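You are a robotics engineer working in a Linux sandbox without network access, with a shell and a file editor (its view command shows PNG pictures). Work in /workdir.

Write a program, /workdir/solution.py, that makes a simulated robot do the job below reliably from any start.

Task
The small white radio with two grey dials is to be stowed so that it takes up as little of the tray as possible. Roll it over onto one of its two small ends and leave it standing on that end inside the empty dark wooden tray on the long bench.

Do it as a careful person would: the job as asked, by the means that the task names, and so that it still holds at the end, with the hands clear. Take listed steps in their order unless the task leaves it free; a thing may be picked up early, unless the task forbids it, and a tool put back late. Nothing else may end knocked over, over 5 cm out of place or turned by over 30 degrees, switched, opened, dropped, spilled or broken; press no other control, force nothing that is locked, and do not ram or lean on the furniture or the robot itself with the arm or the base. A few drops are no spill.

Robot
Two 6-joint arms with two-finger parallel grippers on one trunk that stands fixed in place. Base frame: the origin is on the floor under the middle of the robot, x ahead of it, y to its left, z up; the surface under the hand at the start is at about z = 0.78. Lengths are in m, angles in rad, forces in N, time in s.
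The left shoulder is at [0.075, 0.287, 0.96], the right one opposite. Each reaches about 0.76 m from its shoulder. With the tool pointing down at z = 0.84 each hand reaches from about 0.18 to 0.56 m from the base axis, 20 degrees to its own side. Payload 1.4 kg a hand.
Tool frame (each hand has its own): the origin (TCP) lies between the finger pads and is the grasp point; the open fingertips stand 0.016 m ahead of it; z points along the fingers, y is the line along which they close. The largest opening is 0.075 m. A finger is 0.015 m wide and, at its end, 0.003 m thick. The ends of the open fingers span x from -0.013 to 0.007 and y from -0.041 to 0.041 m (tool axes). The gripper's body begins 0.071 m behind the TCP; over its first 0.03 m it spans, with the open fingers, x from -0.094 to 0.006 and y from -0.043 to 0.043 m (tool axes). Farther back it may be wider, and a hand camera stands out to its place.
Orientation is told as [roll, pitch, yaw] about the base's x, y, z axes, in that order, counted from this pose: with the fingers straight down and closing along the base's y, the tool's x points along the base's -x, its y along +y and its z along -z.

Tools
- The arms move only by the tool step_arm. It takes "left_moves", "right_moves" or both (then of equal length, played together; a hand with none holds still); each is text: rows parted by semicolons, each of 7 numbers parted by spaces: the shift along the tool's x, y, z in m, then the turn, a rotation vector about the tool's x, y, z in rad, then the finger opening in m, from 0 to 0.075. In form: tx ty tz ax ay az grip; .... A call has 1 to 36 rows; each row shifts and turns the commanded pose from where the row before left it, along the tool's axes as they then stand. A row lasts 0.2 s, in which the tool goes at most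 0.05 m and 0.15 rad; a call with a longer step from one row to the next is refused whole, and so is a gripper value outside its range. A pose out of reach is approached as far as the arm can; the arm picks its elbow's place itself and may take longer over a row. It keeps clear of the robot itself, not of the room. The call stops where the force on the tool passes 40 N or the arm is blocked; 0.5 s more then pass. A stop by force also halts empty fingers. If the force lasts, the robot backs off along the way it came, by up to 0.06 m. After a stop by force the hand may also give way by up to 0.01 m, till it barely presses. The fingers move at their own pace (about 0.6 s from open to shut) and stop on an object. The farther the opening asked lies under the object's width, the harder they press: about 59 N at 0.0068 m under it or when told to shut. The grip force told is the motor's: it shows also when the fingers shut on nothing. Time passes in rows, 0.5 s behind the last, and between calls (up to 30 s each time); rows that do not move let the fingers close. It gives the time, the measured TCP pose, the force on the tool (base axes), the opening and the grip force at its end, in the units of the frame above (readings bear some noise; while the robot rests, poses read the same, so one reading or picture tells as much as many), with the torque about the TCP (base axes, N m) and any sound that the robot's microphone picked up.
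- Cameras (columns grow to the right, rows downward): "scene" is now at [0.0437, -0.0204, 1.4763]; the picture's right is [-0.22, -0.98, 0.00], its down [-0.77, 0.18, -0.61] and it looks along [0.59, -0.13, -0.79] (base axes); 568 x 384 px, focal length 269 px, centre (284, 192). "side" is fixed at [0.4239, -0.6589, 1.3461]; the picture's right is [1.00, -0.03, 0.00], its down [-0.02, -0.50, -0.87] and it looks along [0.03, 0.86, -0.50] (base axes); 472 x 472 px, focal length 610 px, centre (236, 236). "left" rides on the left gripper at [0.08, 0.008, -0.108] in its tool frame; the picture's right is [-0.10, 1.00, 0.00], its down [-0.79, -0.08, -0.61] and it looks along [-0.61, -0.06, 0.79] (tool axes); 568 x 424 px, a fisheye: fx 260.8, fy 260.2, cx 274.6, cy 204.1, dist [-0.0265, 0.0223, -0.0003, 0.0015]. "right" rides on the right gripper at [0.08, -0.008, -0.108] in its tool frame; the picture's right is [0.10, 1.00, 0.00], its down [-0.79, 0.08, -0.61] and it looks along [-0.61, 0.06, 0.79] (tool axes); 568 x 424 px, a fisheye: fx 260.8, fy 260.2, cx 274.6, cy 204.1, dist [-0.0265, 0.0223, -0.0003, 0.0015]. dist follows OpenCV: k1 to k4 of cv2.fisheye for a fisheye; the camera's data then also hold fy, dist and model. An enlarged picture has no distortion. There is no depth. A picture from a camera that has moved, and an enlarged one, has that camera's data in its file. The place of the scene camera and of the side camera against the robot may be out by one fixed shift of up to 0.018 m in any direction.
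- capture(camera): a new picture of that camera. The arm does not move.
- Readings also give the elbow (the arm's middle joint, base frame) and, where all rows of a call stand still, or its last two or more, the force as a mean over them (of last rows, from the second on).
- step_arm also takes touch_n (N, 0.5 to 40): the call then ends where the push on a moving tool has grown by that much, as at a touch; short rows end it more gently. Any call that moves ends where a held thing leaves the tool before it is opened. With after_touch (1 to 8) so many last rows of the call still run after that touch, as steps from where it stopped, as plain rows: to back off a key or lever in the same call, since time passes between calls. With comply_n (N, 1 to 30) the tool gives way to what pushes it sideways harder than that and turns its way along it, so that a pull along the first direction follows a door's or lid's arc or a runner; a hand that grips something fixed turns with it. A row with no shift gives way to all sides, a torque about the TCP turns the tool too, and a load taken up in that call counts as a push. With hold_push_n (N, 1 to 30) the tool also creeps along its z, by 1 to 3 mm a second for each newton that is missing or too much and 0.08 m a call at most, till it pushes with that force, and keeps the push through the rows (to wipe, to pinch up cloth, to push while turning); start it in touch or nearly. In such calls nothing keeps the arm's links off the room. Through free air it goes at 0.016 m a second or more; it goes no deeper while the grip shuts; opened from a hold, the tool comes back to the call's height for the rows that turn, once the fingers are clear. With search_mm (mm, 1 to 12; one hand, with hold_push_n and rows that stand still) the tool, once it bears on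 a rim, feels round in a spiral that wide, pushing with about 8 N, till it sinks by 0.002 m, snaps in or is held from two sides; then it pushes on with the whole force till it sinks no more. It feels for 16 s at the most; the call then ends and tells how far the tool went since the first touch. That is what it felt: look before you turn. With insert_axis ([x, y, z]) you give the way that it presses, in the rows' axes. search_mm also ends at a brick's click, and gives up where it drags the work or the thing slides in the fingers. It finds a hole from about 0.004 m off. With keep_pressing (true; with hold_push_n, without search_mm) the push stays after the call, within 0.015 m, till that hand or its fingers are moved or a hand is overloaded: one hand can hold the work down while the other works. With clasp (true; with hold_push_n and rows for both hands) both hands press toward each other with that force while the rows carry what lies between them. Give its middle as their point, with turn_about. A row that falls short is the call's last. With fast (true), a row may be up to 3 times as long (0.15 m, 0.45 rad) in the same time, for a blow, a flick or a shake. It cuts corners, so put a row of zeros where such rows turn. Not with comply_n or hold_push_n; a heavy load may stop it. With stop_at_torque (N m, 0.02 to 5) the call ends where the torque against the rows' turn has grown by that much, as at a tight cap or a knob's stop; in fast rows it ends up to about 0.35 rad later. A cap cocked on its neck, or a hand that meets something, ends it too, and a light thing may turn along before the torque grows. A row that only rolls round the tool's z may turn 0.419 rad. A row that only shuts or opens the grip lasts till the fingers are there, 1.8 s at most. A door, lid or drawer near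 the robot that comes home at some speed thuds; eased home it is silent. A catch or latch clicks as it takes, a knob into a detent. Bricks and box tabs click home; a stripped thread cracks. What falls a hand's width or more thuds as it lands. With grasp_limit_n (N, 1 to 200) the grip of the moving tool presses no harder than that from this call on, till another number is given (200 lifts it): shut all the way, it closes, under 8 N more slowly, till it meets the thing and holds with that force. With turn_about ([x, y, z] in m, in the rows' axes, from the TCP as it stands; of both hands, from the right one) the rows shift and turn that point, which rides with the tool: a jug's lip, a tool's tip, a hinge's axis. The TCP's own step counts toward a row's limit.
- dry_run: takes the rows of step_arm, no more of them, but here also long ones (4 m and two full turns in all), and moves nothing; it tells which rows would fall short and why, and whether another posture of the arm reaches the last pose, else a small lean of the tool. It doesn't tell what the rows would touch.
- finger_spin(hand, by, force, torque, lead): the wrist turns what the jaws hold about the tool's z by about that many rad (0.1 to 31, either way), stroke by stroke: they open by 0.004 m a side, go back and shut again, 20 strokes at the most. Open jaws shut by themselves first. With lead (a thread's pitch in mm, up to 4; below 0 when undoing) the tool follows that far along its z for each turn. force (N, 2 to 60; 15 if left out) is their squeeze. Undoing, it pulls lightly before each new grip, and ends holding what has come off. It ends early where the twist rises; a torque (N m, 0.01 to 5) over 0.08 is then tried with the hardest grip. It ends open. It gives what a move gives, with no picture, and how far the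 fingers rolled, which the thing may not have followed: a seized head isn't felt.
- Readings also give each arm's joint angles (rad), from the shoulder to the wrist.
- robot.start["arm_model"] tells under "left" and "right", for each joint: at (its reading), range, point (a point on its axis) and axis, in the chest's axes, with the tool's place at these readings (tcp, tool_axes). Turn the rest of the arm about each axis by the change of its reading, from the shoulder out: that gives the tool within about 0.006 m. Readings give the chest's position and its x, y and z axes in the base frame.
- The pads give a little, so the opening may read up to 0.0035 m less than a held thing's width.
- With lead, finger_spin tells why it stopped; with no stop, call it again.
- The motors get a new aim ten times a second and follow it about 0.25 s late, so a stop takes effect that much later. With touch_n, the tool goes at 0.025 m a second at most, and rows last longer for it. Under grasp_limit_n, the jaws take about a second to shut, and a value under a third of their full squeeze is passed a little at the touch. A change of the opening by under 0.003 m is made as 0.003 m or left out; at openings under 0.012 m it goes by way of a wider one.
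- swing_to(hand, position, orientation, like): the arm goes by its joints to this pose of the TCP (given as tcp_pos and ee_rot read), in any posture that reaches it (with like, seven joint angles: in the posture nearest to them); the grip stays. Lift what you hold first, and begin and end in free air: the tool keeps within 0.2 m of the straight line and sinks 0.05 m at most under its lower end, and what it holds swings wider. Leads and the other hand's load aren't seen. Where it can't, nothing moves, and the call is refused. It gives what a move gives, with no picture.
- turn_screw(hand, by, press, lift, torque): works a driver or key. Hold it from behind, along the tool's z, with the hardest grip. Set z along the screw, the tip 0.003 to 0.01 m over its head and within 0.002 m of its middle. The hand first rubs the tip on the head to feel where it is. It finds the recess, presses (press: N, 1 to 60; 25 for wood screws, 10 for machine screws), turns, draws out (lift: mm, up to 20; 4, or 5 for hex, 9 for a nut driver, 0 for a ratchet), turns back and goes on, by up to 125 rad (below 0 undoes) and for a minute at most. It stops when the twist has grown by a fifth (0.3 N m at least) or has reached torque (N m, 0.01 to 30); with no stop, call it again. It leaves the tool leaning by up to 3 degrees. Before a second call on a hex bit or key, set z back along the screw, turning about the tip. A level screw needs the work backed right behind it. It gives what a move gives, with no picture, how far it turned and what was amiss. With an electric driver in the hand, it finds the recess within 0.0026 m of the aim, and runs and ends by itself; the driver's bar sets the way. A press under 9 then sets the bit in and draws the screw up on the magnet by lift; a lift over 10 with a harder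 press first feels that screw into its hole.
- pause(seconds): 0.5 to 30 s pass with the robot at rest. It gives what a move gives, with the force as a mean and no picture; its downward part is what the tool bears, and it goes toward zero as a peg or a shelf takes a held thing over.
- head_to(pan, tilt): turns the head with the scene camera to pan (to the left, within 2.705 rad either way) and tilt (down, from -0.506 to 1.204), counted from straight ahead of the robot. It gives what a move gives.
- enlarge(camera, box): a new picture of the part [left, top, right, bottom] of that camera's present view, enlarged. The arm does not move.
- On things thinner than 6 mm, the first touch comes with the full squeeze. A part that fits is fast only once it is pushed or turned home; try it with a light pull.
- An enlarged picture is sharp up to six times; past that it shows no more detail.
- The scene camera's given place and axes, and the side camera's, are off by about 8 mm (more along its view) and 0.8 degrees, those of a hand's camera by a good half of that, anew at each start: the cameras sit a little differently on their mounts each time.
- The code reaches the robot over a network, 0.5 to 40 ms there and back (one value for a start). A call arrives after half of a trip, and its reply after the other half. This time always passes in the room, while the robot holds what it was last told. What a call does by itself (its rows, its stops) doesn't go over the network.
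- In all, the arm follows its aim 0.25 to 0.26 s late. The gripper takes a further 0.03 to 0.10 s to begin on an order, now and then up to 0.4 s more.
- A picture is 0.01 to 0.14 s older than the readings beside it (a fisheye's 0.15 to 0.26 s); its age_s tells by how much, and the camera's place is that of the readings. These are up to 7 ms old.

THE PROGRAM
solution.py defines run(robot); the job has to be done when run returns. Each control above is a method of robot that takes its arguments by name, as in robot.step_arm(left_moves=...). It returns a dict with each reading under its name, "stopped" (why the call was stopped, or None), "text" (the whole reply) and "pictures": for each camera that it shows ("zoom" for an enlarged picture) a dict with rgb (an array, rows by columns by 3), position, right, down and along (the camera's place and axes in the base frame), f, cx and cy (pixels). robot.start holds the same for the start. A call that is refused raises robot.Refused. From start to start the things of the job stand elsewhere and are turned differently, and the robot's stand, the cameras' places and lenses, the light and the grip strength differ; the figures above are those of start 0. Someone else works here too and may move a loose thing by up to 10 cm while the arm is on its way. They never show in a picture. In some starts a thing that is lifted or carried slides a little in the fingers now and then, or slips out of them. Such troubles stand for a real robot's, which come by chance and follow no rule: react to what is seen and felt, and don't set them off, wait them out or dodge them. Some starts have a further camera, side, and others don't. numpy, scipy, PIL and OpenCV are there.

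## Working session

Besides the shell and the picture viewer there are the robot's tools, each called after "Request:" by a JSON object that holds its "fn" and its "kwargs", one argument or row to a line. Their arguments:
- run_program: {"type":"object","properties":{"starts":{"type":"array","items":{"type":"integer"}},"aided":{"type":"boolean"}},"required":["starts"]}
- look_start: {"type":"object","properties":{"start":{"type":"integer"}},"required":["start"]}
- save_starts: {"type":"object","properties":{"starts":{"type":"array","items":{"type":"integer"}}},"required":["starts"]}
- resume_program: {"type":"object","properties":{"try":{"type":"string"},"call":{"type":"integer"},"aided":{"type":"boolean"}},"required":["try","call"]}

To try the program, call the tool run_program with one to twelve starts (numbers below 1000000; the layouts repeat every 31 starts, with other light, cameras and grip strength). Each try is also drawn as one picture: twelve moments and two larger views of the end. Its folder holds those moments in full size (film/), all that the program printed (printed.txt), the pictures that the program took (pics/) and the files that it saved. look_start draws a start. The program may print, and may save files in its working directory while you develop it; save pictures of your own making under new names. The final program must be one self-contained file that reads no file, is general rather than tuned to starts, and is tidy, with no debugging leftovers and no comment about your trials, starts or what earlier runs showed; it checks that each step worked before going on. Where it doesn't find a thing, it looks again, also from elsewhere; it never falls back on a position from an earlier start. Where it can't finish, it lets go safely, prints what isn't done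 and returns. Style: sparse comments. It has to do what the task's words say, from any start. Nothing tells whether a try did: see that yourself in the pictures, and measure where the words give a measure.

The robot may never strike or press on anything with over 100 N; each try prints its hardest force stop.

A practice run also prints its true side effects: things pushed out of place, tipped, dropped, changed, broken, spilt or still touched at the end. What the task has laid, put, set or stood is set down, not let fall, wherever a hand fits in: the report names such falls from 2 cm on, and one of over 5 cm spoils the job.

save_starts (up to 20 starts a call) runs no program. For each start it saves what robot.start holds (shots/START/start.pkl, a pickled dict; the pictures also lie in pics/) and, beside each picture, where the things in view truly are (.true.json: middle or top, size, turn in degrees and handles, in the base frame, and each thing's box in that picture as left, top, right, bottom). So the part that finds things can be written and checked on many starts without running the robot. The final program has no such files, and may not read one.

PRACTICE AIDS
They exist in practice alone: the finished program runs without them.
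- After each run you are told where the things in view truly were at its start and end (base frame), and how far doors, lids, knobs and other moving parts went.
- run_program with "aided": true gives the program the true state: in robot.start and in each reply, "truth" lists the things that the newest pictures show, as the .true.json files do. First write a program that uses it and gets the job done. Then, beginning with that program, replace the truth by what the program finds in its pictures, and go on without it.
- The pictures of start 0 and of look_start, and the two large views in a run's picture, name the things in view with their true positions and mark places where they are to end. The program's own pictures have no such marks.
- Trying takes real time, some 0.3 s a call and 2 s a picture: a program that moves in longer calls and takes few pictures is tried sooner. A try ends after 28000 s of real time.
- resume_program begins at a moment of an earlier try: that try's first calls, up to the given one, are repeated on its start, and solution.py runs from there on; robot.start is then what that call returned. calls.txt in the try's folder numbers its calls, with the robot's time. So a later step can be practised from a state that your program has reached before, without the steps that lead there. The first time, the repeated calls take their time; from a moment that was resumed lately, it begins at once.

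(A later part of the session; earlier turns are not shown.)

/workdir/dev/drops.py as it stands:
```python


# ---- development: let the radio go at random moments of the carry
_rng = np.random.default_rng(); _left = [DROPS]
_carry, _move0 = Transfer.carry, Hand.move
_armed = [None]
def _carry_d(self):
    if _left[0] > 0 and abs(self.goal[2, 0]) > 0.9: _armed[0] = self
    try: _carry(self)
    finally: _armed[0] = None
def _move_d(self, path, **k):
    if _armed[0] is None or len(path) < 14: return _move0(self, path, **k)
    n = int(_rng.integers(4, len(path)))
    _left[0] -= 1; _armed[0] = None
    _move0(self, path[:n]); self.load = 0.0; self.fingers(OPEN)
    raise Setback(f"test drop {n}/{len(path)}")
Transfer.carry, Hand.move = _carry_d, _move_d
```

```bash
cd /workdir/dev && python rep.py 016_start{15,16,17,18,19,20} | uniq | cut -c1-110 | grep -v "SETBACK test"
```

```text
== 016_start15
   4 true radio [0.552, -0.102, 0.815] yaw -174.0 tilt 0 tray [0.371, 0.176]
   5 survey radio [0.553, -0.099, 0.815] up [-0.  0.  1.] tray [0.371, 0.179]
   5 plan left lean 45 off 0.02 ease 0.87 goal [0.371, 0.179, 0.859] cam up True
   12 SETBACK the radio is no longer where it was
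   18 true radio [0.487, -0.079, 0.815] yaw -174.0 tilt 0 tray [0.371, 0.176]
   19 survey radio [0.487, -0.076, 0.815] up [ 0. -0.  1.] tray [0.371, 0.179]
   19 plan left lean 45 off 0.02 ease 0.88 goal [0.371, 0.179, 0.859] cam up True
   45 true radio [0.337, 0.26, 0.84] yaw 167.0 tilt 90 tray [0.37, 0.177]
   46 survey radio [0.336, 0.262, 0.841] up [ 0.36  0.93 -0.  ] tray [0.37, 0.18]
   46 plan left lean 29 off 0.02 ease 0.48 goal [0.49, -0.04, 0.81] cam up False
   78 true radio [0.478, -0.049, 0.81] yaw -153.0 tilt 90 tray [0.37, 0.177]
   79 survey radio [0.479, -0.046, 0.81] up [-0.  1.  0.] tray [0.37, 0.18]
   79 plan left lean 35 off 0.0 ease 0.61 goal [0.4, 0.199, 0.859] cam up True
   107 true radio [0.383, 0.207, 0.814] yaw 163.0 tilt 90 tray [0.37, 0.177]
   108 survey radio [0.382, 0.209, 0.814] up [-0.  1.  0.] tray [0.37, 0.18]
   108 plan left lean 30 off 0.01 ease 0.59 goal [0.399, 0.199, 0.859] cam up True
   132 true radio [0.392, 0.195, 0.968] yaw 149.0 tilt 87 tray [0.37, 0.177]
   147 true radio [0.396, 0.197, 0.859] yaw -25.0 tilt 90 tray [0.37, 0.177]
   148 survey radio [0.395, 0.199, 0.859] up [ 1. -0.  0.] tray [0.37, 0.18]
== 016_start16
   4 true radio [0.511, -0.185, 0.815] yaw 118.0 tilt 0 tray [0.392, 0.102]
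   5 survey radio [0.498, -0.175, 0.815] up [-0. -0.  1.] tray [0.377, 0.112]
   5 plan right lean 25 off 0.03 ease 0.83 goal [0.424, 0.093, 0.859] cam up True
   11 SETBACK the radio is no longer where it was
   17 true radio [0.445, -0.191, 0.815] yaw 120.0 tilt 0 tray [0.392, 0.102]
   18 survey radio [0.432, -0.182, 0.815] up [-0.  0.  1.] tray [0.377, 0.112]
   18 plan right lean 30 off 0.01 ease 0.84 goal [0.423, 0.093, 0.859] cam up True
   45 true radio [0.414, 0.065, 0.814] yaw -120.0 tilt 90 tray [0.392, 0.102]
   46 survey radio [0.399, 0.074, 0.814] up [-0.  1. -0.] tray [0.377, 0.112]
   46 plan left lean 30 off 0.01 ease 0.59 goal [0.41, 0.125, 0.859] cam up True
   75 true radio [0.398, 0.125, 0.814] yaw -121.0 tilt 90 tray [0.392, 0.102]
   76 survey radio [0.382, 0.134, 0.814] up [-0.  1.  0.] tray [0.377, 0.112]
   76 plan left lean 30 off -0.01 ease 0.59 goal [0.41, 0.125, 0.859] cam up True
   82 SETBACK the radio is no longer where it was
   88 true radio [0.398, 0.125, 0.814] yaw -121.0 tilt 90 tray [0.392, 0.102]
   89 survey radio [0.382, 0.134, 0.814] up [-0.  1. -0.] tray [0.377, 0.112]
   89 plan left lean 30 off -0.01 ease 0.59 goal [0.41, 0.125, 0.859] cam up True
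   98 SETBACK the radio is no longer where it was
   104 true radio [0.398, 0.125, 0.814] yaw -121.0 tilt 90 tray [0.392, 0.102]
   105 survey radio [0.382, 0.134, 0.814] up [-0.  1. -0.] tray [0.377, 0.112]
   105 plan left lean 30 off -0.01 ease 0.59 goal [0.41, 0.125, 0.859] cam up True
   111 SETBACK the radio is no longer where it was
   117 true radio [0.398, 0.125, 0.814] yaw -121.0 tilt 90 tray [0.392, 0.102]
   118 survey radio [0.382, 0.134, 0.814] up [-0.  1. -0.] tray [0.377, 0.112]
   118 plan left lean 30 off -0.01 ease 0.59 goal [0.41, 0.125, 0.859] cam up True
   127 SETBACK the radio is no longer where it was
   133 true radio [0.398, 0.125, 0.814] yaw -121.0 tilt 90 tray [0.392, 0.102]
   134 survey radio [0.382, 0.134, 0.814] up [-0.  1.  0.] tray [0.377, 0.112]
   134 plan left lean 30 off -0.01 ease 0.59 goal [0.41, 0.125, 0.859] cam up True
   144 SETBACK the radio is no longer where it was
   150 true radio [0.398, 0.125, 0.814] yaw -121.0 tilt 90 tray [0.392, 0.102]
   151 survey radio [0.382, 0.134, 0.814] up [-0.  1. -0.] tray [0.377, 0.112]
== 016_start17
   4 true radio [0.468, -0.14, 0.815] yaw -1.0 tilt 0 tray [0.383, 0.143]
   5 survey radio [0.464, -0.153, 0.815] up [-0. -0.  1.] tray [0.381, 0.132]
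   5 plan right lean 45 off -0.02 ease 0.87 goal [0.381, 0.132, 0.859] cam up True
   32 true radio [0.373, 0.142, 0.819] yaw 19.0 tilt 0 tray [0.383, 0.143]
   33 survey radio [0.372, 0.131, 0.819] up [-0.  0.  1.] tray [0.381, 0.132]
   33 plan left lean 30 off -0.01 ease 0.84 goal [0.37, 0.098, 0.859] cam up True
   59 true radio [0.369, 0.092, 0.843] yaw 34.0 tilt 21 tray [0.382, 0.143]
   60 survey radio [0.366, 0.08, 0.848] up [-0.36 -0.01  0.93] tray [0.381, 0.132]
   60 plan left lean 29 off -0.02 ease 1.0 goal [0.381, 0.132, 0.859] cam up True
   94 true radio [0.384, 0.143, 0.859] yaw -106.0 tilt 90 tray [0.382, 0.143]
   95 survey radio [0.382, 0.131, 0.859] up [-1. -0. -0.] tray [0.381, 0.132]
== 016_start18
   4 true radio [0.484, -0.126, 0.815] yaw 90.0 tilt 0 tray [0.37, 0.179]
   5 survey radio [0.476, -0.129, 0.815] up [ 0. -0.  1.] tray [0.365, 0.178]
   5 plan right lean 45 off -0.03 ease 0.91 goal [0.365, 0.178, 0.859] cam up True
   12 SETBACK the radio is no longer where it was
   18 true radio [0.428, -0.152, 0.815] yaw 89.0 tilt 0 tray [0.37, 0.179]
   19 survey radio [0.42, -0.155, 0.815] up [ 0. -0.  1.] tray [0.365, 0.178]
   19 plan right lean 45 off -0.03 ease 0.91 goal [0.365, 0.178, 0.859] cam up True
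   30 SETBACK the radio is no longer where it was
   36 true radio [0.428, -0.152, 0.815] yaw 89.0 tilt 0 tray [0.37, 0.179]
   37 survey radio [0.42, -0.155, 0.815] up [-0. -0.  1.] tray [0.365, 0.178]
   37 plan right lean 45 off -0.03 ease 0.91 goal [0.365, 0.178, 0.859] cam up True
   63 true radio [0.354, 0.167, 0.819] yaw 98.0 tilt 0 tray [0.37, 0.179]
   64 survey radio [0.347, 0.165, 0.819] up [-0.  0.  1.] tray [0.365, 0.178]
   64 plan right lean 40 off -0.03 ease 0.87 goal [0.357, 0.154, 0.859] cam up True
   91 true radio [0.368, 0.151, 0.819] yaw 112.0 tilt 0 tray [0.37, 0.179]
   92 survey radio [0.362, 0.149, 0.819] up [-0. -0.  1.] tray [0.365, 0.177]
   92 plan left lean 30 off 0.01 ease 0.84 goal [0.349, 0.13, 0.859] cam up True
   114 true radio [0.351, 0.128, 0.957] yaw -114.0 tilt 89 tray [0.37, 0.179]
   128 true radio [0.354, 0.133, 0.859] yaw 141.0 tilt 90 tray [0.37, 0.179]
   129 survey radio [0.348, 0.132, 0.859] up [ 1. -0. -0.] tray [0.365, 0.178]
== 016_start19
   4 true radio [0.542, -0.13, 0.815] yaw 148.0 tilt 0 tray [0.385, 0.125]
   5 survey radio [0.529, -0.13, 0.815] up [-0. -0.  1.] tray [0.368, 0.124]
   5 plan right lean 30 off 0.02 ease 0.79 goal [0.351, 0.155, 0.859] cam up True
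   11 SETBACK the radio is no longer where it was
   17 true radio [0.588, -0.067, 0.815] yaw 149.0 tilt 0 tray [0.385, 0.125]
   18 survey radio [0.573, -0.066, 0.815] up [-0.  0.  1.] tray [0.368, 0.124]
   18 plan left lean 35 off 0.04 ease 0.86 goal [0.368, 0.124, 0.859] cam up True
   43 true radio [0.347, 0.093, 0.819] yaw -160.0 tilt 0 tray [0.384, 0.125]
   44 survey radio [0.33, 0.09, 0.819] up [-0. -0.  1.] tray [0.367, 0.123]
   44 plan left lean 30 off 0.0 ease 0.37 goal [0.36, 0.099, 0.859] cam up True
   70 true radio [0.315, 0.121, 0.819] yaw -117.0 tilt 0 tray [0.383, 0.124]
   73 survey radio [0.297, 0.117, 0.819] up [0. 0. 1.] tray [0.367, 0.123]
   73 plan left lean 25 off -0.03 ease 0.01 goal [0.37, -0.12, 0.815] cam up True
   106 true radio [0.378, -0.114, 0.815] yaw 2.0 tilt 0 tray [0.383, 0.124]
   107 survey radio [0.364, -0.116, 0.815] up [-0. -0.  1.] tray [0.367, 0.123]
   107 plan left lean 30 off -0.01 ease 0.84 goal [0.398, 0.139, 0.859] cam up True
   146 true radio [0.414, 0.138, 0.859] yaw 30.0 tilt 90 tray [0.38, 0.124]
   147 survey radio [0.395, 0.137, 0.859] up [-1. -0. -0.] tray [0.363, 0.122]
== 016_start20
   4 true radio [0.62, -0.182, 0.815] yaw 149.0 tilt 0 tray [0.459, 0.079]
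   5 survey radio [0.622, -0.17, 0.815] up [ 0. -0.  1.] tray [0.459, 0.092]
   5 plan right lean 35 off 0.02 ease 0.86 goal [0.451, 0.115, 0.859] cam up True
   31 true radio [0.439, 0.132, 0.819] yaw 169.0 tilt 0 tray [0.459, 0.08]
   32 survey radio [0.438, 0.143, 0.819] up [ 0. -0.  1.] tray [0.459, 0.093]
   32 plan left lean 30 off 0.0 ease 0.53 goal [0.445, 0.061, 0.859] cam up True
   58 true radio [0.426, 0.074, 0.819] yaw 171.0 tilt 0 tray [0.459, 0.08]
   59 survey radio [0.425, 0.084, 0.819] up [ 0. -0.  1.] tray [0.459, 0.092]
   59 plan left lean 30 off 0.01 ease 0.84 goal [0.506, 0.11, 0.859] cam up True
   82 true radio [0.516, 0.117, 0.952] yaw -23.0 tilt 89 tray [0.459, 0.08]
   97 true radio [0.507, 0.094, 0.859] yaw -88.0 tilt 90 tray [0.459, 0.08]
   98 survey radio [0.506, 0.106, 0.859] up [1. 0. 0.] tray [0.459, 0.092]
```

```bash
cd /workdir; ls; wc -l src/*.py; cat build.sh; cat src/g_job.py
```

```text
build.sh
dev
pics
runs
shots
solution.py
src
src_v1
start0
summ.py
   96 src/a_base.py
   98 src/b_kin.py
  265 src/c_plan.py
  188 src/d1_cam.py
   89 src/d2_find.py
  119 src/e_motion.py
   99 src/f_survey.py
  236 src/g_job.py
 1190 total
#!/bin/bash
cd /workdir
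if [ "$1" = final ]; then cat src/*.py > solution.py
elif [ "$1" = drops ]; then cat src/*.py dev/logwrap.py dev/drops.py | sed "s/\[DROPS\]/[$2]/" > solution.py
else cat src/*.py dev/logwrap.py $2 > solution.py; fi
python -m pyflakes solution.py 2>/dev/null; python -c "import ast;ast.parse(open('solution.py').read())"; wc -l solution.py


# ---------------------------------------------------------------- handling

class Transfer:
    """Takes the radio and sets it down as planned.

    The arm's readings are off by an amount that depends on its posture: `bias` leads from the room's frame
    to the frame of the readings, as last seen by the cameras."""

    def __init__(self, hand, room, plan):
        self.hand, self.room = hand, room
        self.grip, self.goal = plan.grip, plan.goal
        self.bias = np.eye(4)

    @property
    def held(self):
        return self.hand.tool @ np.linalg.inv(self.grip)

    @property
    def span(self):
        return 2 * RADIO.half @ np.abs(self.grip[:3, 1])

    def carry_out(self):
        self.approach()
        self.grasp()
        taken_at = self.hand.tool
        try:
            self.lift()
            if inside_tray(self.room.tray, self.goal[:3, 3]) > 0:
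                self.stand_in_tray()
            else:
                self.lay_down()
        except Setback:
            if self.hand.holding:
                self.put_back(taken_at)
            raise
        self.room.radio = self.goal

    def approach(self):
        hand, grasp = self.hand, self.room.radio @ self.grip
        hand.reach_out(self.room, hand.arm.eased(shifted(backed_off(grasp), 0.04 * UP)))
        self.sight_radio(0.045)
        self.advance(backed_off(grasp), 0.02)
        if OPEN - self.span < 0.01:
            self.hook_in(grasp)
        else:
            self.advance(backed_off(grasp, 0.055), 0.015)
        self.advance(grasp, 0.01)

    def advance(self, tool, stride):
        hand = self.hand
        hand.go(hand.arm.eased(self.bias @ tool, margin=0.04), stride)
        hand.settle()
        if gap(hand.tool, hand.target)[0] > 0.012:
            raise Setback("something is in the hand's way")
        self.sight_radio(0.015)

    def hook_in(self, grasp):
        hand = self.hand
        above, *rest = max((hooking(grasp, self.room.radio, side) for side in (-1, 1)),
                           key=lambda tools: self.room.ease(hand.arm, tools).min())
        self.advance(above, 0.015)
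        for tool in rest:
            hand.go(hand.arm.eased(self.bias @ tool, margin=0.0), 0.005)
        if (hand.tool - hand.target)[2, 3] > 0.008:
            raise Setback("a finger has landed on the radio")

    def sight_radio(self, tolerance):
        """Update the bias from the radio on the bench, unless it has been moved."""
        radio = self.room.radio
        expected = self.bias @ radio
        view = self.hand.look(tray_cover(self.bias @ self.room.tray))
        if view.in_sight(outline(RADIO_MODEL[0], expected, view.eye)[0]).mean() < 0.3:
            return
        offsets = lattice(tolerance, tolerance / 7, np.linspace(-0.5, 0.5, 5) * tolerance)
        start = search(view, RADIO_MODEL, [expected], offsets, 0.005)[0][1]
        doubt = 0.035 if gap(levelled(radio), radio)[1] < 0.01 else 0.1
        sighting = fit(view, RADIO_MODEL, radio, [0.02] * 3 + [doubt] * 3, start)
        if sighting.found[0] < 0.45 * sighting.seen[0] or gap(expected, sighting.pose)[0] > tolerance:
            raise Setback("the radio is no longer where it was")
        self.bias = sighting.pose @ np.linalg.inv(radio)

    def grasp(self):
        hand = self.hand
        self.grip = squared(np.linalg.inv(self.bias @ self.room.radio) @ hand.tool)
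        hand.fingers(0.0)
        if abs(hand.width - self.span) > 0.006:
            raise Setback("the fingers did not close on the radio's sides")

    def lift(self):
        hand = self.hand
        hand.go(shifted(hand.target, 0.006 * UP), 0.002, load=RADIO_WEIGHT)
        self.rise()
        hand.settle()
        self.sight_grip(hand.look())
        self.bias = np.eye(4)

    def rise(self):
        hand = self.hand
        hand.go(raised(hand.arm, hand.target, self.grip), 0.015, load=RADIO_WEIGHT)

    def sight_grip(self, view):
        """Update the grip from where the radio now sits between the fingers."""
        if not self.hand.holding:
            raise Setback("the radio has slipped out of the fingers")
        tool = self.hand.tool
        closing = np.abs(self.grip[:3, 1]) > 0.7
        spread = [*np.where(closing, 0.004, 0.02), *np.where(closing, 0.08, 0.02)]
        sighting = fit(view, RADIO_MODEL, self.held, spread)
        if sighting.found[0] < 0.8 * sighting.seen[0]:
            swings = [pose(turn([0, swing, 0])) for swing in np.arange(-0.8, 0.9, 0.1)]
            slides = lattice(0.036, 0.004) @ tool[:3, [0, 2, 1]].T
            for _, start in search(view, RADIO_MODEL, tool @ swings @ np.linalg.inv(self.grip), slides, 0.003)[:4]:
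                other = fit(view, RADIO_MODEL, start, spread)
                sighting = other if other.found[0] > sighting.found[0] + 0.1 else sighting
        if sighting.found[0] > 0.35:
            self.grip = np.linalg.inv(sighting.pose) @ tool

    def carry(self):
        """Bring the radio over its goal, above the tray's rim, and roll it on the way."""
        hand = self.hand
        self.rise()
        hand.move(self.room.carry_route(hand.arm, hand.target, self.bias @ self.goal @ self.grip, self.grip))
        hand.rest()

    def sight_tray(self):
        """Look at grip and tray and update the bias; the head camera helps where the tray is not as expected."""
        hand, room = self.hand, self.room
        view = hand.look()
        self.sight_grip(view)
        view.covers.append(radio_cover(self.held, 0.003))

        def sight(tray):
            return fit(view, TRAY_MODEL, self.bias @ tray, resting_spread(tray, 0.015, 0.06, 0.06), reach=0.03)

        sighting = sight(room.tray)
        if sighting.found[0] < max(0.15, 0.8 * sighting.seen[0]):
            tray = find_tray(View(hand.robot.capture(camera="scene")["pictures"]["scene"]), enough=0.35)
            other = sighting if tray is None else sight(on_bench(tray))
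            if 2 * other.found[0] - other.seen[0] > 2 * sighting.found[0] - sighting.seen[0] + 0.05:
                room.tray, sighting = on_bench(tray), other
            if sighting.found[0] < 0.6 * sighting.seen[0]:
                raise Setback("the tray is not to be seen under the hand")
        self.bias = sighting.pose @ np.linalg.inv(room.tray)

    def goal_holds(self):
        """Look again and tell whether the goal still suits tray and grip; if not, choose a new one."""
        self.sight_tray()
        arm, room = self.hand.arm, self.room
        if (place_ease(arm, room, self.goal, self.grip) > 0 and self.reachable(self.goal)
                and stands_in(room.tray, self.goal, room=0.015)):
            return True
        goals, merits = standing_goals(room, np.sign(self.goal[2, 0]))
        reachable = self.reachable(goals)
        plan = best_goal(self.hand.side, arm, room, self.grip, goals[reachable], merits[reachable])
        if plan is None:
            raise Setback("the radio cannot be stood in the tray with this grip")
        self.goal = plan.goal
        return False

    def reachable(self, goals):
        return self.hand.arm.inverse(self.bias @ goals @ self.grip)[1] > 0

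    def stand_in_tray(self):
        hand = self.hand
        for _ in range(5):
            self.carry()
            if not self.goal_holds():
                continue
            hand.go(shifted(self.bias @ self.goal @ self.grip, 0.03 * UP), 0.015)
            hand.settle()
            if not self.goal_holds():
                continue
            self.touch_down(self.bias @ self.goal @ self.grip)
            self.sight_tray()
            if stands_in(self.bias @ self.room.tray, self.held):
                return
        raise Setback("the radio would not come to stand upright in the tray")

    def lay_down(self):
        self.carry()
        self.sight_grip(self.hand.look())
        self.touch_down(self.hand.arm.eased(self.bias @ self.goal @ self.grip, margin=0.0))

    def touch_down(self, tool):
        """Lower the radio and let the surface take its weight."""
        hand, radio = self.hand, np.linalg.inv(self.grip)
        hand.go(tool, 0.006)
        hand.move(np.array([hand.target] * 5), load=0.0)
        for _ in range(2):
            hand.go(shifted(hand.target, (underside(hand.tool @ radio) - underside(hand.target @ radio)) * UP), 0.004)

    def put_back(self, taken_at):
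        """Lay the radio down where it was taken from."""
        radio = taken_at @ np.linalg.inv(self.grip)
        self.goal = shifted(radio, (underside(self.room.radio) - underside(radio)) * UP)
        self.bias = np.eye(4)
        self.lay_down()

    def withdraw(self):
        hand = self.hand
        hand.load = 0.0
        hand.fingers(OPEN)
        hand.go_toward(backed_off(hand.target, 0.1), 0.01)
        hand.go_toward(shifted(hand.target, 0.03 * UP))
        hand.park(self.room)


def attempt(step):
    """Tells whether the step worked."""
    try:
        step()
    except Setback as setback:
        print(f"Setback: {setback}.")
        return False
    return True


def run(robot):
    hands = {side: Hand(robot, side) for side in ("left", "right")}
    arms = {side: hand.arm for side, hand in hands.items()}
    try:
        for transfers_left in range(8, -1, -1):
            room = survey(robot, hands)
            if stands_in(room.tray, room.radio):
                print("Done: the radio stands on its end inside the tray.")
                return
            if not transfers_left:
                raise Setback("too many attempts have failed")
            plan = choose_plan(arms, room)
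            transfer = Transfer(hands[plan.side], room, plan)
            attempt(transfer.carry_out)
            attempt(transfer.withdraw) or attempt(transfer.withdraw)
    except (Setback, robot.Refused) as reason:
        print(f"Not done: the radio is not standing in the tray, because {reason}.")
```

```bash
cd /workdir/dev; ls ../runs | tail -20; python rep.py -f 016_start16 | head -150
```

```text
010_start8
011_start8
012_start6
013_start8
014_start10
014_start11
014_start6
014_start7
014_start8
014_start9
015_start12
015_start13
015_start14
015_start9
016_start15
016_start16
016_start17
016_start18
016_start19
016_start20
== 016_start16
   4 true radio [0.511, -0.185, 0.815] yaw 118.0 tilt 0 tray [0.392, 0.102]
   5 survey radio [0.498, -0.175, 0.815] up [-0. -0.  1.] tray [0.377, 0.112]
   5 plan right lean 25 off 0.03 ease 0.83 goal [0.424, 0.093, 0.859] cam up True
       8 true radio [0.511, -0.185, 0.815] tilt 0 foot 0.78 in tool [-0.024, 0.006, 0.147] w 0.075
       8 fit radio [0.94 1.   1.  ] [0.92 0.93 0.96] [0.515, -0.192, 0.814]
       8 /sight_radio bias rot [-1.   0.9  0.7] goal [0.424, 0.093, 0.859]
       11 true radio [0.445, -0.191, 0.815] tilt 0 foot 0.78 in tool [0.005, -0.061, 0.087] w 0.075
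       11 fit radio [0.95 1.   1.  ] [0.1 0.  0.2] [0.486, -0.178, 0.823]
   11 SETBACK the radio is no longer where it was
       11 /sight_radio bias rot [-1.   0.9  0.7] goal [0.424, 0.093, 0.859]
   11 SETBACK the radio is no longer where it was
   11 SETBACK the radio is no longer where it was
     11 withdraw t 23.2 off [0.001, 0.009]
   17 true radio [0.445, -0.191, 0.815] yaw 120.0 tilt 0 tray [0.392, 0.102]
   18 survey radio [0.432, -0.182, 0.815] up [-0.  0.  1.] tray [0.377, 0.112]
   18 plan right lean 30 off 0.01 ease 0.84 goal [0.423, 0.093, 0.859] cam up True
       21 true radio [0.445, -0.191, 0.815] tilt 0 foot 0.78 in tool [0.001, 0.004, 0.14] w 0.075
       21 fit radio [0.94 1.   1.  ] [0.9  0.88 0.96] [0.45, -0.2, 0.814]
       21 /sight_radio bias rot [-1.2  1.   0.7] goal [0.423, 0.093, 0.859]
       25 true radio [0.445, -0.191, 0.815] tilt 0 foot 0.78 in tool [0.001, -0.002, 0.088] w 0.075
       25 fit radio [0.94 1.   1.  ] [0.93 0.96 0.99] [0.45, -0.198, 0.815]
       25 /sight_radio bias rot [-1.   1.1  0.8] goal [0.423, 0.093, 0.859]
       28 true radio [0.445, -0.191, 0.815] tilt 0 foot 0.78 in tool [0.001, -0.0, 0.059] w 0.075
       28 fit radio [0.95 1.   1.  ] [0.92 0.78 0.96] [0.449, -0.199, 0.813]
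       28 /sight_radio bias rot [-1.3  1.1  0.7] goal [0.423, 0.093, 0.859]
       31 true radio [0.445, -0.191, 0.815] tilt 0 foot 0.78 in tool [-0.002, 0.001, 0.003] w 0.075
       31 fit radio [0.89 0.58 1.  ] [0.74 0.38 0.9 ] [0.449, -0.2, 0.81]
       31 /sight_radio bias rot [-1.2  2.4  0.7] goal [0.423, 0.093, 0.859]
     31 grasp t 55.6 off [0.002, 0.005]
       36 true radio [0.445, -0.192, 0.919] tilt 1 foot 0.883 in tool [-0.0, -0.0, 0.003] w 0.0598
       36 fit radio [0.89 0.58 1.  ] [0.75 0.25 0.83] [0.449, -0.199, 0.918]
       36 grip [-0.007, 0.0, 0.008] lean 30
     36 carry t 61.2 off [0.001, 0.007]
   39 SETBACK test drop 30/45
   39 SETBACK test drop 30/45
     39 withdraw t 70.3 off [0.02, 0.064]
   45 true radio [0.414, 0.065, 0.814] yaw -120.0 tilt 90 tray [0.392, 0.102]
   46 survey radio [0.399, 0.074, 0.814] up [-0.  1. -0.] tray [0.377, 0.112]
   46 plan left lean 30 off 0.01 ease 0.59 goal [0.41, 0.125, 0.859] cam up True
       49 true radio [0.414, 0.065, 0.814] tilt 90 foot 0.784 in tool [0.01, -0.011, 0.132] w 0.075
       49 fit radio [1.   0.75 0.75] [1.   0.68 0.74] [0.421, 0.08, 0.818]
       49 /sight_radio bias rot [ 2.9  0.5 -0.3] goal [0.41, 0.125, 0.859]
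       52 true radio [0.414, 0.065, 0.814] tilt 90 foot 0.784 in tool [0.009, -0.001, 0.089] w 0.075
       52 fit radio [0.8  0.62 0.67] [0.79 0.62 0.54] [0.421, 0.077, 0.82]
       52 /sight_radio bias rot [ 3.1  0.7 -0.5] goal [0.41, 0.125, 0.859]
       55 true radio [0.414, 0.065, 0.814] tilt 90 foot 0.784 in tool [0.02, 0.006, 0.076] w 0.075
       55 fit radio [0.84 0.75 0.75] [0.84 0.64 0.75] [0.421, 0.076, 0.815]
       55 /sight_radio bias rot [3.1 0.5 0.1] goal [0.41, 0.125, 0.859]
       61 true radio [0.416, 0.064, 0.814] tilt 90 foot 0.784 in tool [0.004, 0.0, 0.003] w 0.075
       61 fit radio [0.67 0.   0.58] [0.64 0.   0.53] [0.422, 0.071, 0.816]
       61 /sight_radio bias rot [ 3.2  1.  -0.2] goal [0.41, 0.125, 0.859]
     61 grasp t 108.2 off [0.002, 0.01]
       66 true radio [0.416, 0.065, 0.914] tilt 92 foot 0.883 in tool [0.005, 0.002, 0.003] w 0.0698
       66 fit radio [1.   0.   0.54] [0.74 0.   0.44] [0.423, 0.071, 0.916]
       66 fit radio [1.   0.   0.54] [0.88 0.   0.21] [0.422, 0.071, 0.907]
       66 fit radio [1.   0.   0.54] [0.7  0.   0.08] [0.419, 0.063, 0.893]
       66 fit radio [1.   0.   0.54] [0.66 0.   0.17] [0.421, 0.067, 0.903]
       66 fit radio [1.   0.   0.54] [0.69 0.   0.12] [0.42, 0.065, 0.898]
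       66 grip [0.002, -0.0, 0.014] lean 41
     66 carry t 114.2 off [0.003, 0.007]
   69 SETBACK test drop 5/44
   69 SETBACK test drop 5/44
     69 withdraw t 118.7 off [0.003, 0.011]
   75 true radio [0.398, 0.125, 0.814] yaw -121.0 tilt 90 tray [0.392, 0.102]
   76 survey radio [0.382, 0.134, 0.814] up [-0.  1.  0.] tray [0.377, 0.112]
   76 plan left lean 30 off -0.01 ease 0.59 goal [0.41, 0.125, 0.859] cam up True
       79 true radio [0.398, 0.125, 0.814] tilt 90 foot 0.784 in tool [0.014, 0.02, 0.129] w 0.075
       79 fit radio [1.   0.67 0.67] [0.6  0.01 0.  ] [0.383, 0.119, 0.81]
       79 /sight_radio bias rot [ 0.7 -1.1 -0.3] goal [0.41, 0.125, 0.859]
       82 true radio [0.398, 0.125, 0.814] tilt 90 foot 0.784 in tool [0.003, 0.01, 0.084] w 0.075
       82 fit radio [0.74 0.67 0.62] [0.66 0.25 0.27] [0.394, 0.133, 0.81]
   82 SETBACK the radio is no longer where it was
       82 /sight_radio bias rot [ 0.7 -1.1 -0.3] goal [0.41, 0.125, 0.859]
   82 SETBACK the radio is no longer where it was
   82 SETBACK the radio is no longer where it was
     82 withdraw t 144.6 off [0.001, 0.005]
   88 true radio [0.398, 0.125, 0.814] yaw -121.0 tilt 90 tray [0.392, 0.102]
   89 survey radio [0.382, 0.134, 0.814] up [-0.  1. -0.] tray [0.377, 0.112]
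   89 plan left lean 30 off -0.01 ease 0.59 goal [0.41, 0.125, 0.859] cam up True
       92 true radio [0.398, 0.125, 0.814] tilt 90 foot 0.784 in tool [0.013, 0.019, 0.127] w 0.075
       92 fit radio [1.   0.67 0.67] [0.59 0.   0.04] [0.383, 0.12, 0.81]
       92 /sight_radio bias rot [ 0.5 -1.4 -0.4] goal [0.41, 0.125, 0.859]
       95 true radio [0.398, 0.125, 0.814] tilt 90 foot 0.784 in tool [0.003, 0.01, 0.083] w 0.075
       95 fit radio [1.   0.62 0.62] [0.52 0.06 0.04] [0.384, 0.115, 0.809]
       95 /sight_radio bias rot [ 0.7 -0.7 -0.5] goal [0.41, 0.125, 0.859]
       98 true radio [0.398, 0.125, 0.814] tilt 90 foot 0.784 in tool [0.017, 0.002, 0.067] w 0.075
       98 fit radio [0.74 0.71 0.71] [0.69 0.3  0.33] [0.396, 0.132, 0.807]
   98 SETBACK the radio is no longer where it was
       98 /sight_radio bias rot [ 0.7 -0.7 -0.5] goal [0.41, 0.125, 0.859]
   98 SETBACK the radio is no longer where it was
   98 SETBACK the radio is no longer where it was
   98 SETBACK the radio is no longer where it was
     98 withdraw t 171.7 off [0.002, 0.005]
   104 true radio [0.398, 0.125, 0.814] yaw -121.0 tilt 90 tray [0.392, 0.102]
   105 survey radio [0.382, 0.134, 0.814] up [-0.  1. -0.] tray [0.377, 0.112]
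   105 plan left lean 30 off -0.01 ease 0.59 goal [0.41, 0.125, 0.859] cam up True
       108 true radio [0.398, 0.125, 0.814] tilt 90 foot 0.784 in tool [0.012, 0.019, 0.129] w 0.075
       108 fit radio [1.   0.67 0.67] [0.66 0.   0.05] [0.384, 0.12, 0.808]
       108 /sight_radio bias rot [ 3.1 -2.5 -0.7] goal [0.41, 0.125, 0.859]
       111 true radio [0.398, 0.125, 0.814] tilt 90 foot 0.784 in tool [0.001, 0.01, 0.082] w 0.075
       111 fit radio [0.74 0.62 0.62] [0.67 0.25 0.26] [0.394, 0.135, 0.81]
   111 SETBACK the radio is no longer where it was
       111 /sight_radio bias rot [ 3.1 -2.5 -0.7] goal [0.41, 0.125, 0.859]
   111 SETBACK the radio is no longer where it was
   111 SETBACK the radio is no longer where it was
     111 withdraw t 196.6 off [0.001, 0.007]
   117 true radio [0.398, 0.125, 0.814] yaw -121.0 tilt 90 tray [0.392, 0.102]
   118 survey radio [0.382, 0.134, 0.814] up [-0.  1. -0.] tray [0.377, 0.112]
   118 plan left lean 30 off -0.01 ease 0.59 goal [0.41, 0.125, 0.859] cam up True
       121 true radio [0.398, 0.125, 0.814] tilt 90 foot 0.784 in tool [0.012, 0.02, 0.128] w 0.075
       121 fit radio [1.   0.67 0.67] [0.57 0.   0.04] [0.383, 0.12, 0.81]
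       121 /sight_radio bias rot [ 0.5 -1.3 -0.4] goal [0.41, 0.125, 0.859]
       124 true radio [0.398, 0.125, 0.814] tilt 90 foot 0.784 in tool [0.002, 0.009, 0.086] w 0.075
       124 fit radio [1.   0.62 0.58] [0.56 0.03 0.04] [0.385, 0.115, 0.81]
       124 /sight_radio bias rot [ 0.6 -0.9 -0.5] goal [0.41, 0.125, 0.859]
       127 true radio [0.398, 0.125, 0.814] tilt 90 foot 0.784 in tool [0.017, 0.002, 0.069] w 0.075
       127 fit radio [0.74 0.71 0.71] [0.7  0.33 0.33] [0.396, 0.132, 0.807]
   127 SETBACK the radio is no longer where it was
       127 /sight_radio bias rot [ 0.6 -0.9 -0.5] goal [0.41, 0.125, 0.859]
   127 SETBACK the radio is no longer where it was
   127 SETBACK the radio is no longer where it was
   127 SETBACK the radio is no longer where it was
     127 withdraw t 224.0 off [0.001, 0.004]
   133 true radio [0.398, 0.125, 0.814] yaw -121.0 tilt 90 tray [0.392, 0.102]
   134 survey radio [0.382, 0.134, 0.814] up [-0.  1.  0.] tray [0.377, 0.112]
   134 plan left lean 30 off -0.01 ease 0.59 goal [0.41, 0.125, 0.859] cam up True
       137 true radio [0.398, 0.125, 0.814] tilt 90 foot 0.784 in tool [0.012, 0.018, 0.129] w 0.075
       137 fit radio [1.   0.67 0.67] [0.57 0.   0.04] [0.383, 0.119, 0.81]
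       137 /sight_radio bias rot [ 0.6 -1.3 -0.4] goal [0.41, 0.125, 0.859]
       141 true radio [0.398, 0.125, 0.814] tilt 90 foot 0.784 in tool [0.002, 0.012, 0.08] w 0.075
       141 fit radio [1.   0.62 0.58] [0.5  0.03 0.  ] [0.384, 0.115, 0.811]
       141 /sight_radio bias rot [ 0.5 -0.3 -0.1] goal [0.41, 0.125, 0.859]
       144 true radio [0.398, 0.125, 0.814] tilt 90 foot 0.784 in tool [0.018, 0.002, 0.069] w 0.075
       144 fit radio [0.73 0.71 0.71] [0.69 0.33 0.35] [0.396, 0.132, 0.806]
   144 SETBACK the radio is no longer where it was
       144 /sight_radio bias rot [ 0.5 -0.3 -0.1] goal [0.41, 0.125, 0.859]
   144 SETBACK the radio is no longer where it was
   144 SETBACK the radio is no longer where it was
   144 SETBACK the radio is no longer where it was
     144 withdraw t 251.9 off [0.002, 0.004]
   150 true radio [0.398, 0.125, 0.814] yaw -121.0 tilt 90 tray [0.392, 0.102]
   151 survey radio [0.382, 0.134, 0.814] up [-0.  1. -0.] tray [0.377, 0.112]
```

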